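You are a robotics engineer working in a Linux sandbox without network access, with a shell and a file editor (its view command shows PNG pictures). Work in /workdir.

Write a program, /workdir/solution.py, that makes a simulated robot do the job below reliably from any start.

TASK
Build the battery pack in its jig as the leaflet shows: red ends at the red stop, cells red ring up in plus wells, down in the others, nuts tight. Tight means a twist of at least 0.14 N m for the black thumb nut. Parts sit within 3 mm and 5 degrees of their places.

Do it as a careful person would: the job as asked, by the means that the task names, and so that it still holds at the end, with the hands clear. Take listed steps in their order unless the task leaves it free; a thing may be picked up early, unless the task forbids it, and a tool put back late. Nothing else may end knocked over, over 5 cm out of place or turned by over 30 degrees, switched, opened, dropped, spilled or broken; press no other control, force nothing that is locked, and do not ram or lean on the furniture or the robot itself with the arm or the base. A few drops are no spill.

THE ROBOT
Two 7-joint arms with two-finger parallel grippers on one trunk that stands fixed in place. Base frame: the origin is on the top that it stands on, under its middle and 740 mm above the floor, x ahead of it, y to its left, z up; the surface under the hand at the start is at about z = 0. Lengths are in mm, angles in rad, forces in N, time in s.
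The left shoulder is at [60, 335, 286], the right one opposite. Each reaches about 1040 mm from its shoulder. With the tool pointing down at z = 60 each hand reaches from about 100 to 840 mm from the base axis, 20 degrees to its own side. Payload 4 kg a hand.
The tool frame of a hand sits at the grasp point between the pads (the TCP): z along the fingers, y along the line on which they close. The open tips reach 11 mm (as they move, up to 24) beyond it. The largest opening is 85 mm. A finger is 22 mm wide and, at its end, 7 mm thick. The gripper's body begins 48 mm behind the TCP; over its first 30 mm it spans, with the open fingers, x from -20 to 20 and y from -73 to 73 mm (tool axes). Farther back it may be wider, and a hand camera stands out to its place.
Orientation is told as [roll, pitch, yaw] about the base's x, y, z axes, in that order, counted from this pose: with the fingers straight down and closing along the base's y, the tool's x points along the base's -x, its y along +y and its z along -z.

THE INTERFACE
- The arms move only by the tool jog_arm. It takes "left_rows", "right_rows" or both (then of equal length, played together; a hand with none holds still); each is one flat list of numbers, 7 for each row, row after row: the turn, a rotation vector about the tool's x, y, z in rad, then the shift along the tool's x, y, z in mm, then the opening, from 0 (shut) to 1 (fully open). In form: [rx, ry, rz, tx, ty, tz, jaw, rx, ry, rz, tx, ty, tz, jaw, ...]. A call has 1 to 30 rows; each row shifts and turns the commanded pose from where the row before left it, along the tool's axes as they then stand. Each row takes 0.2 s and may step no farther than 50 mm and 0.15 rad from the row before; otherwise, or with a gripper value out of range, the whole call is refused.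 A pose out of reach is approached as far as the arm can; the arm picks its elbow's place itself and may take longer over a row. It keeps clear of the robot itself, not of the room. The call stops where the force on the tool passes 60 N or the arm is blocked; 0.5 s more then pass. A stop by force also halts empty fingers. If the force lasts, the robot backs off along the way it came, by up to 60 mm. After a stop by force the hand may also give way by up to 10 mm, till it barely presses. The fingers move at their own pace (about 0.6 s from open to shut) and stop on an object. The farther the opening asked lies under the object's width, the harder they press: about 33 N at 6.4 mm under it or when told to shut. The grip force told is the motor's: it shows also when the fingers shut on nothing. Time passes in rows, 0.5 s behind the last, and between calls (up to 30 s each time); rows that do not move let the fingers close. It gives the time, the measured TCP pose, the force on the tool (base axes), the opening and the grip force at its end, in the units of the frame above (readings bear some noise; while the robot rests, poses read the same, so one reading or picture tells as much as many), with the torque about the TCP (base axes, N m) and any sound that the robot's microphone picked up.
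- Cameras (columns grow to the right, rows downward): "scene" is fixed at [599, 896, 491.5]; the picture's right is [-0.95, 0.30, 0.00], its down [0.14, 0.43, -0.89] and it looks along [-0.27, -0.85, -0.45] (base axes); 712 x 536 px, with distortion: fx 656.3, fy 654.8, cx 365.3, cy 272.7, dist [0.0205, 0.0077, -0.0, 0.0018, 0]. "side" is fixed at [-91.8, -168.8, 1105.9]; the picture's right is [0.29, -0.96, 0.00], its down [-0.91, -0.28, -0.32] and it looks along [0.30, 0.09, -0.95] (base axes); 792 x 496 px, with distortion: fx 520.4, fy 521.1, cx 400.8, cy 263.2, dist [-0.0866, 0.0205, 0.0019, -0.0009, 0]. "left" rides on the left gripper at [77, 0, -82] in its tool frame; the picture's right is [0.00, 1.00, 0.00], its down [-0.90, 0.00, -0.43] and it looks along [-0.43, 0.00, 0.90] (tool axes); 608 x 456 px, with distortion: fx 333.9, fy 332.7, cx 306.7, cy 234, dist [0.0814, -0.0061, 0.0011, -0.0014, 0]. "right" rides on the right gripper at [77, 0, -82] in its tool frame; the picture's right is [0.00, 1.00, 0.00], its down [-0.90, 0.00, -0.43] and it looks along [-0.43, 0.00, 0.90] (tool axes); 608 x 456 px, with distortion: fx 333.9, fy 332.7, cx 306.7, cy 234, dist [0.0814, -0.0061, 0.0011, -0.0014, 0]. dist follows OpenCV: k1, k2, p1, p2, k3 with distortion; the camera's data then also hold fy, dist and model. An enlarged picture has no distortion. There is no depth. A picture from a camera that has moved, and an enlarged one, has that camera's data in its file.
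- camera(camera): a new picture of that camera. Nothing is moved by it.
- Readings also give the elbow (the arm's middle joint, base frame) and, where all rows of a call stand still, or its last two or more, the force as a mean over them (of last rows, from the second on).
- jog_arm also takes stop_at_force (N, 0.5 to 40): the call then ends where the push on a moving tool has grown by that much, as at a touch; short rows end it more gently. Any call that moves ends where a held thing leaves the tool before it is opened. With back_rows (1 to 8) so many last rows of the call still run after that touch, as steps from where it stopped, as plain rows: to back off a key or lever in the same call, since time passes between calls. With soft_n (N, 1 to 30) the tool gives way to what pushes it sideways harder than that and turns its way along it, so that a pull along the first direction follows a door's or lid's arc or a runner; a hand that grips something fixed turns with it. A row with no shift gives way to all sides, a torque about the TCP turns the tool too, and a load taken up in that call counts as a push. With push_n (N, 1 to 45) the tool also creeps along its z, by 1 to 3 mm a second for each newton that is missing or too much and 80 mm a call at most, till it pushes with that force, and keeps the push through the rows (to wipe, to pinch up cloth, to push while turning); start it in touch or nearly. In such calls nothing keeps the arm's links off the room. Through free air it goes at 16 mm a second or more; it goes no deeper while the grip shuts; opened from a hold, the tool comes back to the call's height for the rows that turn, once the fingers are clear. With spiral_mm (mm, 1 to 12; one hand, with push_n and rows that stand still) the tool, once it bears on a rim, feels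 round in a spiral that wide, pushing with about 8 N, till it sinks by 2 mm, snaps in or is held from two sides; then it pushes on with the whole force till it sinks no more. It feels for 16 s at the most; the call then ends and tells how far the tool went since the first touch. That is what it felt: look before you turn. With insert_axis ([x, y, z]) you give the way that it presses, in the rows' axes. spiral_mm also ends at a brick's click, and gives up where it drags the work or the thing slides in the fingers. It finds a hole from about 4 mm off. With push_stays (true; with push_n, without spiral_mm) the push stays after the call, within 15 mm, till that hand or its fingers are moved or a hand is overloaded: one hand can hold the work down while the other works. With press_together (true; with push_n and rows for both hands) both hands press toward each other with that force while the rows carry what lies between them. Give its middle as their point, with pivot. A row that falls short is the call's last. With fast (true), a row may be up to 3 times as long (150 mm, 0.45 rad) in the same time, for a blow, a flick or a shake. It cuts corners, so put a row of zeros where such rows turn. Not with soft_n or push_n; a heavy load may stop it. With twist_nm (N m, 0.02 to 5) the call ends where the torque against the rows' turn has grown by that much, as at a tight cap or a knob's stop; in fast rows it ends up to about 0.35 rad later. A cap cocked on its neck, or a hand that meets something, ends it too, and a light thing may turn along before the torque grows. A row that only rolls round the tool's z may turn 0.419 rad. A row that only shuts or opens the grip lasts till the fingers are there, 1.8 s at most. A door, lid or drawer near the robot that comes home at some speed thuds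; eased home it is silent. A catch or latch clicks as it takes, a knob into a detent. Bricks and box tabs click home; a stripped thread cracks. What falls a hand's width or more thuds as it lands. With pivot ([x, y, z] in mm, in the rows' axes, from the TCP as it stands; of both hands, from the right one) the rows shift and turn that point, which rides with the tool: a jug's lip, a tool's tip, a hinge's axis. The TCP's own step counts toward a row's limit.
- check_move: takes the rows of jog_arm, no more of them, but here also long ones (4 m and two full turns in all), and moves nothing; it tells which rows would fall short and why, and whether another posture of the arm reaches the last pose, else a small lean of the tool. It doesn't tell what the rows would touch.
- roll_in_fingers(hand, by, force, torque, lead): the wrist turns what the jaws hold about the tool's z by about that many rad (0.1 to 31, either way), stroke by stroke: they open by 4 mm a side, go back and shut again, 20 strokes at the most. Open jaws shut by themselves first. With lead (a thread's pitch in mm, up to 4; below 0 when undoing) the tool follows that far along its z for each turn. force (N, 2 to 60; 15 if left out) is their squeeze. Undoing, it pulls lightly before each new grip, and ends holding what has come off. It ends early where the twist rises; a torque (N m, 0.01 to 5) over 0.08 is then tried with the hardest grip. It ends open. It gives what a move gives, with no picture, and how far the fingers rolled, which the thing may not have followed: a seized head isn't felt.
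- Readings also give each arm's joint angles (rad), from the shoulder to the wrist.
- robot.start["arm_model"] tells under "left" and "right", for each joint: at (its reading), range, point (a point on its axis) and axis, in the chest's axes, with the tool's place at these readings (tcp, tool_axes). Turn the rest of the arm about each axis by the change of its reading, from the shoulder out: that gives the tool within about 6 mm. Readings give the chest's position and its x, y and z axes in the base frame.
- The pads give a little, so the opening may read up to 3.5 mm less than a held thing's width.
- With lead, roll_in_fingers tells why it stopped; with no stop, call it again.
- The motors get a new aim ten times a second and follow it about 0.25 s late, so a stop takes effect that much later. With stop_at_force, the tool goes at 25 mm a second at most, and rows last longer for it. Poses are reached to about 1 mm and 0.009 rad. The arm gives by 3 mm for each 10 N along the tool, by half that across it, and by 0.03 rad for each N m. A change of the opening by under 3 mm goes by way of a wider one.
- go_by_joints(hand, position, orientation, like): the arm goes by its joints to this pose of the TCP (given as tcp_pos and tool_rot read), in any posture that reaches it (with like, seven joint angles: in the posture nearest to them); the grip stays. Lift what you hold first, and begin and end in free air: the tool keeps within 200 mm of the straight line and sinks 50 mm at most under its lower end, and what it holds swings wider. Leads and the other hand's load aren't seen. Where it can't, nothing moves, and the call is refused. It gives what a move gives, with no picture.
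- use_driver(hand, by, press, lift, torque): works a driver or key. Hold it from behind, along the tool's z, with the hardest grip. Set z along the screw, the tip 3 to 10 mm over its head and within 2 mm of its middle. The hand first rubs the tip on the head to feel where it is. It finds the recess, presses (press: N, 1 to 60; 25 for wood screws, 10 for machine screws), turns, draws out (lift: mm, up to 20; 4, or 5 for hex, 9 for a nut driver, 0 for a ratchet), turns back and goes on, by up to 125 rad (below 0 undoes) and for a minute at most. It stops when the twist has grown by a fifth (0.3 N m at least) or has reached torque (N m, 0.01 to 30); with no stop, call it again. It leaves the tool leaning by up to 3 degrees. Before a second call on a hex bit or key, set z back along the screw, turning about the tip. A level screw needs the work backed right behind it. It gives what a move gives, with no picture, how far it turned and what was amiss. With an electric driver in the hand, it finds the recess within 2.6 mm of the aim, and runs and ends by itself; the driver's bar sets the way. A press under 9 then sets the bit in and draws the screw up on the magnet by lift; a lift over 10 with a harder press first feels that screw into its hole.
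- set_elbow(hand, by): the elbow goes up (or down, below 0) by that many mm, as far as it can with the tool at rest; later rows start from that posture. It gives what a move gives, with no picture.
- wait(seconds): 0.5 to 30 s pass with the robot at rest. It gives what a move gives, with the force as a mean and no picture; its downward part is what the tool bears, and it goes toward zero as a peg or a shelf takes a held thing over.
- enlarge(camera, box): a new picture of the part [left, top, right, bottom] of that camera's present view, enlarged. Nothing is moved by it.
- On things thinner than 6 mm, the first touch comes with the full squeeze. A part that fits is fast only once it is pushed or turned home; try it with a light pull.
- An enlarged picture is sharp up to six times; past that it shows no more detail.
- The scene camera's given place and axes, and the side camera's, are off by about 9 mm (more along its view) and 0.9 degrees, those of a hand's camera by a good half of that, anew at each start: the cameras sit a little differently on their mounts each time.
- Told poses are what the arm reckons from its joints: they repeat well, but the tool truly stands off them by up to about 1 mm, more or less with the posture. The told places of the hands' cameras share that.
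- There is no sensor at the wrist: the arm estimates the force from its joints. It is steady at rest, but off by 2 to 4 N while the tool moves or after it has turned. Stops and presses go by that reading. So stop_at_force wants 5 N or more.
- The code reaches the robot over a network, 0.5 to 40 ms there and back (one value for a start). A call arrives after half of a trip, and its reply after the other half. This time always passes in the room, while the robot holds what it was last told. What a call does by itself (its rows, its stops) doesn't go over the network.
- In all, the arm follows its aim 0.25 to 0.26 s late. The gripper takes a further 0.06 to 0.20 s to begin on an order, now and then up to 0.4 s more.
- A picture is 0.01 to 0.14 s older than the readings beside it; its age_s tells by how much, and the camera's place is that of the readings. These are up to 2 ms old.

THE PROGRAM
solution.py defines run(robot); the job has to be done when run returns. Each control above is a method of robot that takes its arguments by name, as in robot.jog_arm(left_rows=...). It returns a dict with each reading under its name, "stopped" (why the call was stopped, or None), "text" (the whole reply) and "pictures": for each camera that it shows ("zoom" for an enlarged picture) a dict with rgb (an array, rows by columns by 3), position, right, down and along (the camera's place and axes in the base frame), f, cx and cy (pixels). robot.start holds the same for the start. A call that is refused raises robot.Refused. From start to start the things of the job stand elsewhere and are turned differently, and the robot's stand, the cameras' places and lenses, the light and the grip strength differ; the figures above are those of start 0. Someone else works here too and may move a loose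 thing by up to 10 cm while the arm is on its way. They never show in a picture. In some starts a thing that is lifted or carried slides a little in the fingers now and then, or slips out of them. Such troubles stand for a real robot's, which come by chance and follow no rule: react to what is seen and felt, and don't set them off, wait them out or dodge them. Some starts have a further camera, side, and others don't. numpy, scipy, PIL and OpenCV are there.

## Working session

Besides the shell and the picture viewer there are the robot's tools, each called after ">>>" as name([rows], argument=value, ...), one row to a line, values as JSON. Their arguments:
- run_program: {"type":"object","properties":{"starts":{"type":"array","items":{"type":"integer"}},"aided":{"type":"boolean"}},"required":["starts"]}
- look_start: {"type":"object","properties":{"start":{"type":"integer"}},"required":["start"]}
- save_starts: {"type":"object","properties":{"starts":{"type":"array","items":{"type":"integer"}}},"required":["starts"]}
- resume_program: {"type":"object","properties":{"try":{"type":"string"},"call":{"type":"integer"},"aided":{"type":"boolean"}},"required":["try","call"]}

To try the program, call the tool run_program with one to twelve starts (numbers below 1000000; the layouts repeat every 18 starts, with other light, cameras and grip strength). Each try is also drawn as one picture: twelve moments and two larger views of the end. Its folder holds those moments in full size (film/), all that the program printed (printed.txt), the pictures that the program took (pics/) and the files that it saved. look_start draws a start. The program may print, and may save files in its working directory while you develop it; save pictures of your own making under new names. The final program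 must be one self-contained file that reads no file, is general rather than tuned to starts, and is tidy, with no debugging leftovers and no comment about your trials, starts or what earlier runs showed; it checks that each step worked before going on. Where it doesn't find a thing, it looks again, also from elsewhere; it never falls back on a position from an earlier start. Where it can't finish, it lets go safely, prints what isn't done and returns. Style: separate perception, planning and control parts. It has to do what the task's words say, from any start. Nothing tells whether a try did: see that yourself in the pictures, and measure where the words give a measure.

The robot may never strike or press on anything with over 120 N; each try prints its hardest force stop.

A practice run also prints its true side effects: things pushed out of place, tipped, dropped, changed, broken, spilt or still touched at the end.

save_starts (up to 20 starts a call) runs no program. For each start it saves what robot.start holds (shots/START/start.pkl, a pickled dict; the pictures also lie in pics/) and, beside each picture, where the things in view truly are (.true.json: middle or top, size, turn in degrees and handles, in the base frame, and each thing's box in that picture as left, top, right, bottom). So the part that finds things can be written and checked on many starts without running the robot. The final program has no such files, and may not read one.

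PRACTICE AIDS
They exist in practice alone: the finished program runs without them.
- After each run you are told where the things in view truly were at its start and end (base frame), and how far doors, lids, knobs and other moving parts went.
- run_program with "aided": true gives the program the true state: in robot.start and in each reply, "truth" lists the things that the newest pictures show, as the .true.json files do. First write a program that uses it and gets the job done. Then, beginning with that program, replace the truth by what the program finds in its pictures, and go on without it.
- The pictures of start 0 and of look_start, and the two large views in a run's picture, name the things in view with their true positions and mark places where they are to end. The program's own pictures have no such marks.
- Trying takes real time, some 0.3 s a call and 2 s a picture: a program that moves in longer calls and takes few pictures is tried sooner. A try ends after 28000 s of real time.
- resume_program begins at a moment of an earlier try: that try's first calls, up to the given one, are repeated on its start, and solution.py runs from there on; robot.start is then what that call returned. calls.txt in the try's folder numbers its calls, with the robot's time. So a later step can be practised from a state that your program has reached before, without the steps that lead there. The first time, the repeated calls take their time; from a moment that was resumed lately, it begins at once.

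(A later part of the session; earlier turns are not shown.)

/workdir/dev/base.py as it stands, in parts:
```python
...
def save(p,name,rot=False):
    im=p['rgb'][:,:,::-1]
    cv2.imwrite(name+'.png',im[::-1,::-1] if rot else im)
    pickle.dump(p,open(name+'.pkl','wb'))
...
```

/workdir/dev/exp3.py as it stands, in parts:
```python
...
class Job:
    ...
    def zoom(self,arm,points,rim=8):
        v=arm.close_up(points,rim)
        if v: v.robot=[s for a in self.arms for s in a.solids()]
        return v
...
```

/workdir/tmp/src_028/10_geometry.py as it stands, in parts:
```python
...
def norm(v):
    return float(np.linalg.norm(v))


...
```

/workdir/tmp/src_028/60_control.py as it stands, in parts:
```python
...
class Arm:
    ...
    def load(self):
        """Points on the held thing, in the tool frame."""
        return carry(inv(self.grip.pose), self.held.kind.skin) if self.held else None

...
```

View /workdir/tmp/b.png

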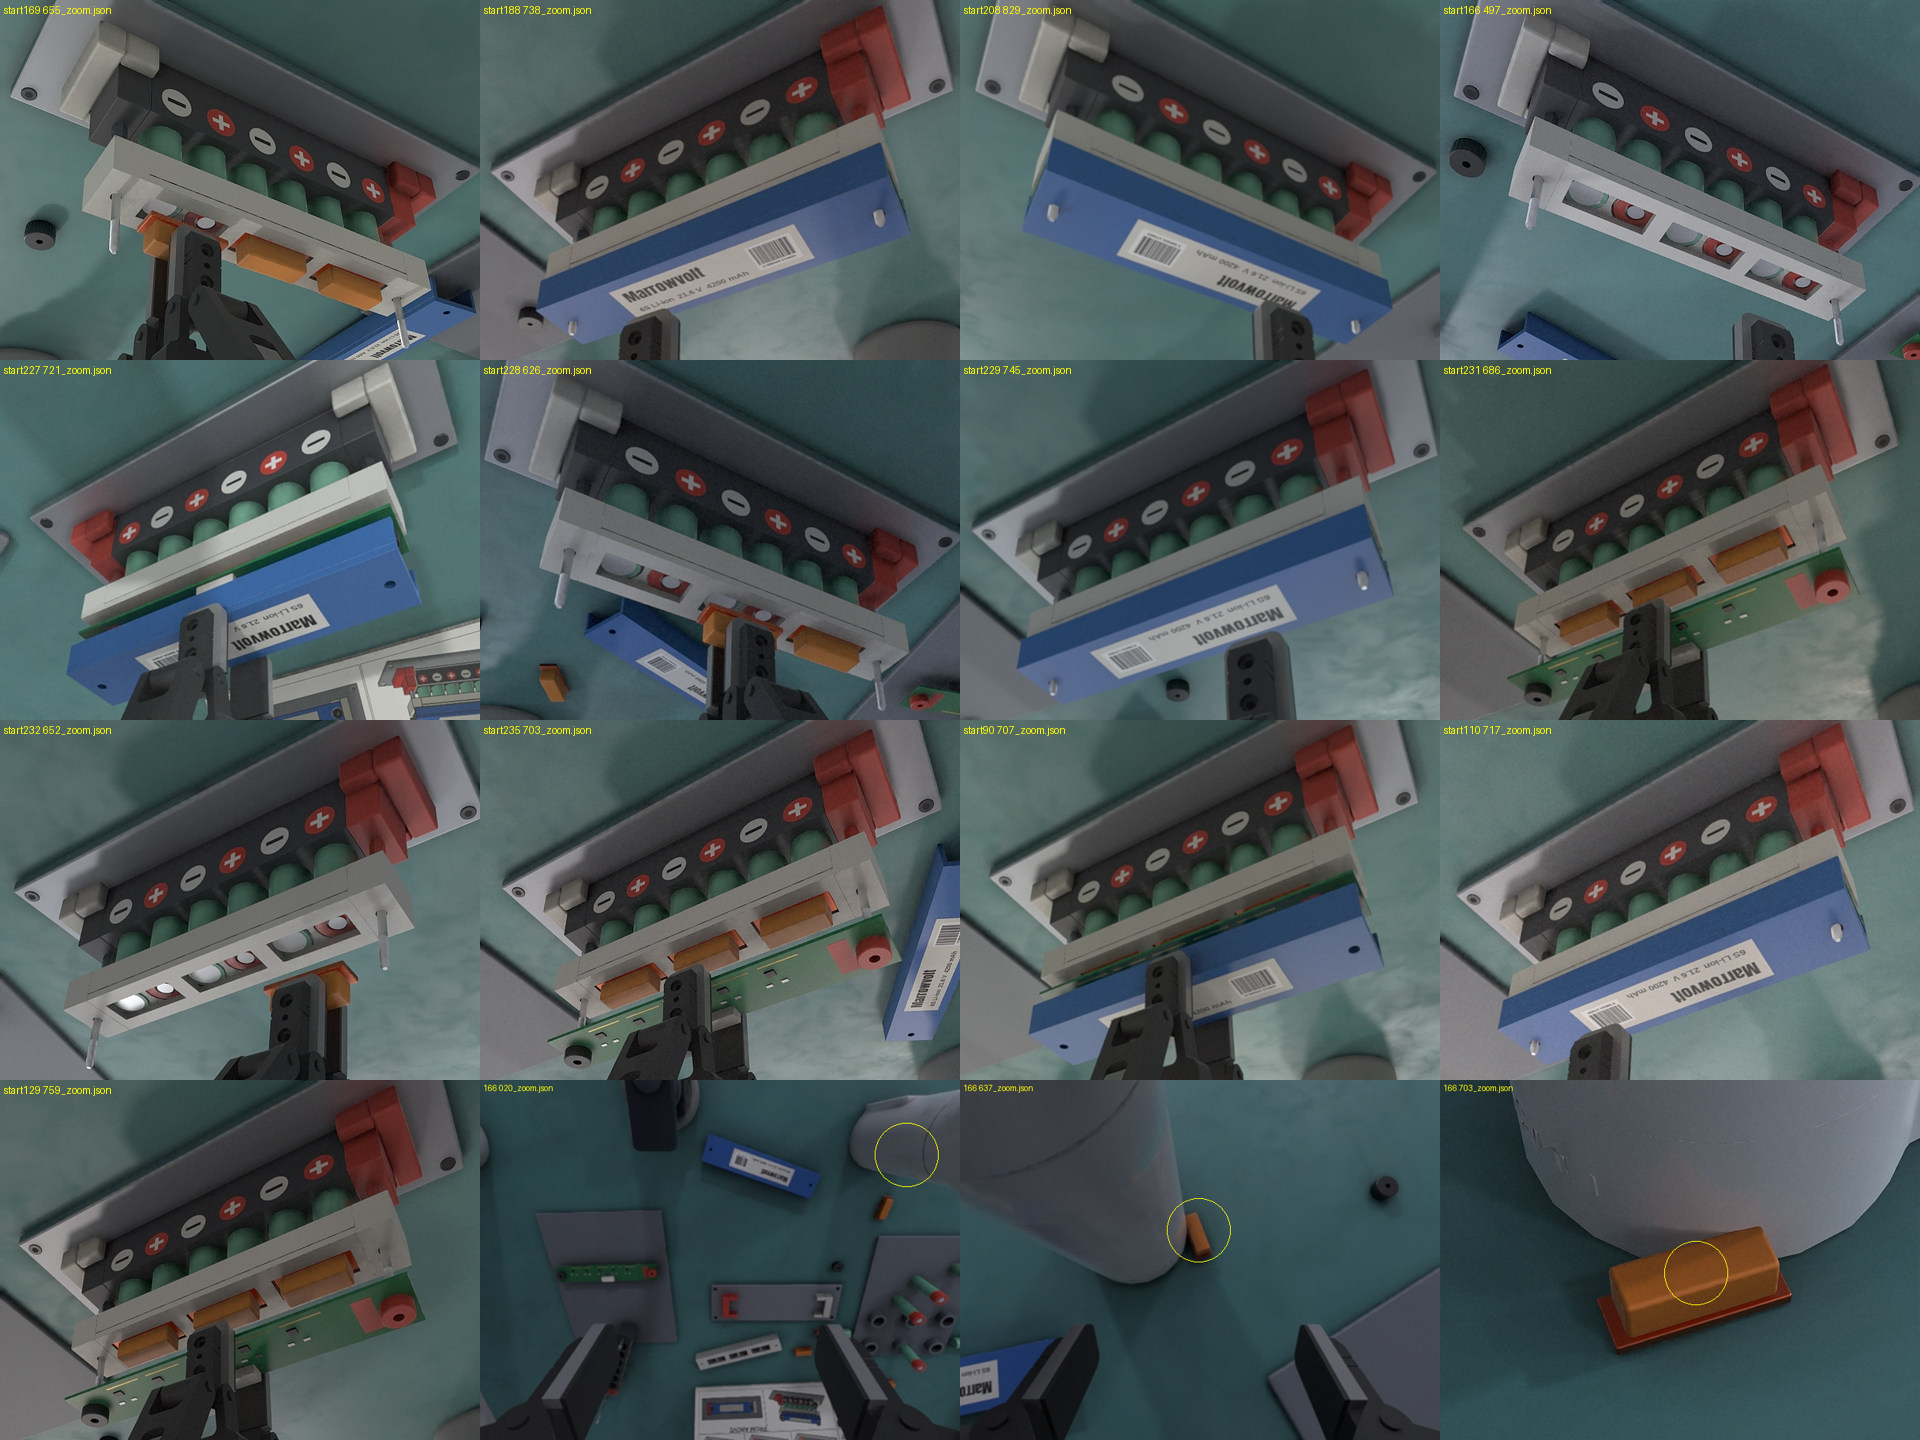

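```bash
cd /workdir; export OMP_NUM_THREADS=1; timeout 100 python3 - <<'E'
import glob,json,os
import numpy as np
from PIL import Image, ImageDraw
R={'028_start169':(360,-10),'028_start188':(310,40),'028_start208':(360,90),'031_start227':(360,-310),'031_start228':(360,-60),'031_start229':(310,140),'031_start231':(360,90),'031_start232':(360,190),'031_start235':(360,90)}
W=Image.new('RGB',(3*480,3*360))
def num(f): return int(os.path.basename(f).split('_')[0])
def proj(d,p):
    q=np.array([d['right'],d['down'],d['along']])@(np.array(p,float)-d['position']); return np.array([q[0]/q[2]*d['f']+d['cx'],q[1]/q[2]*d['f']+d['cy']]) if q[2]>50 else np.array([-1e4,-1e4])
for n,(r,(x,y)) in enumerate(R.items()):
    fs=sorted(glob.glob(f'runs/{r}/pics/*zoom.json'),key=num); N=num(fs[-1]); best=None
    for f in fs:
        if not .45*N<num(f)<.78*N: continue
        d=json.load(open(f)); P=np.array([proj(d,(x,y-62.5+25*k,82)) for k in range(6)]); s=np.linalg.norm(P[1]-P[0])
        if not((P>25).all() and (P<(583,431)).all() and s>22): continue
        a=np.asarray(Image.open(f[:-4]+'png').convert('RGB')).astype(float); h=min(24,int(s*.35))
        red=[((w:=a[int(v)-h:int(v)+h,int(u)-h:int(u)+h])[...,0]>1.7*w[...,1]).mean() for u,v in P]
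        lum=[a[int(v)-3:int(v)+3,int(u)-3:int(u)+3,1:].mean() for u,v in P]
        if min(red[::2])>.15 and (sc:=min(lum[1::2])+50*min(red[::2]))>(best or (0,))[0]: best=(sc,f)
    if best:
        im=Image.open(best[1][:-4]+'png').convert('RGB').resize((480,360)).point(lambda v:255*(v/255)**.75); ImageDraw.Draw(im).text((4,4),r[4:]+' '+os.path.basename(best[1]),fill='yellow'); W.paste(im,(n%3*480,n//3*360))
W.save('tmp/b.png')
E
```

```text
(no output)
```

View /workdir/tmp/b.png

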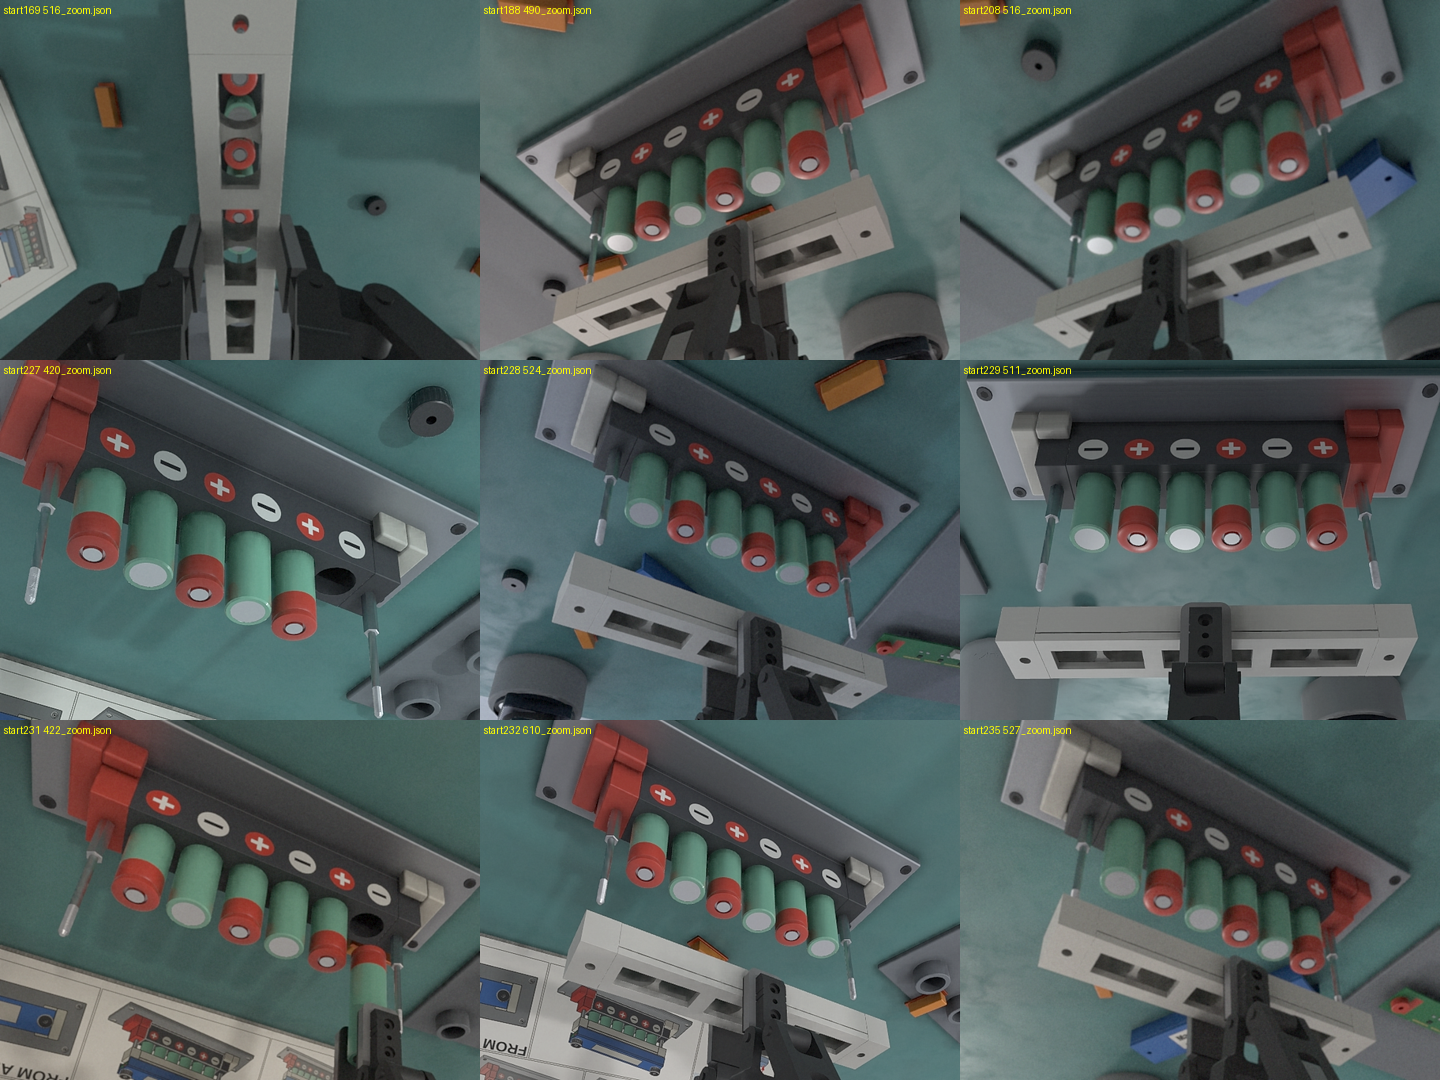

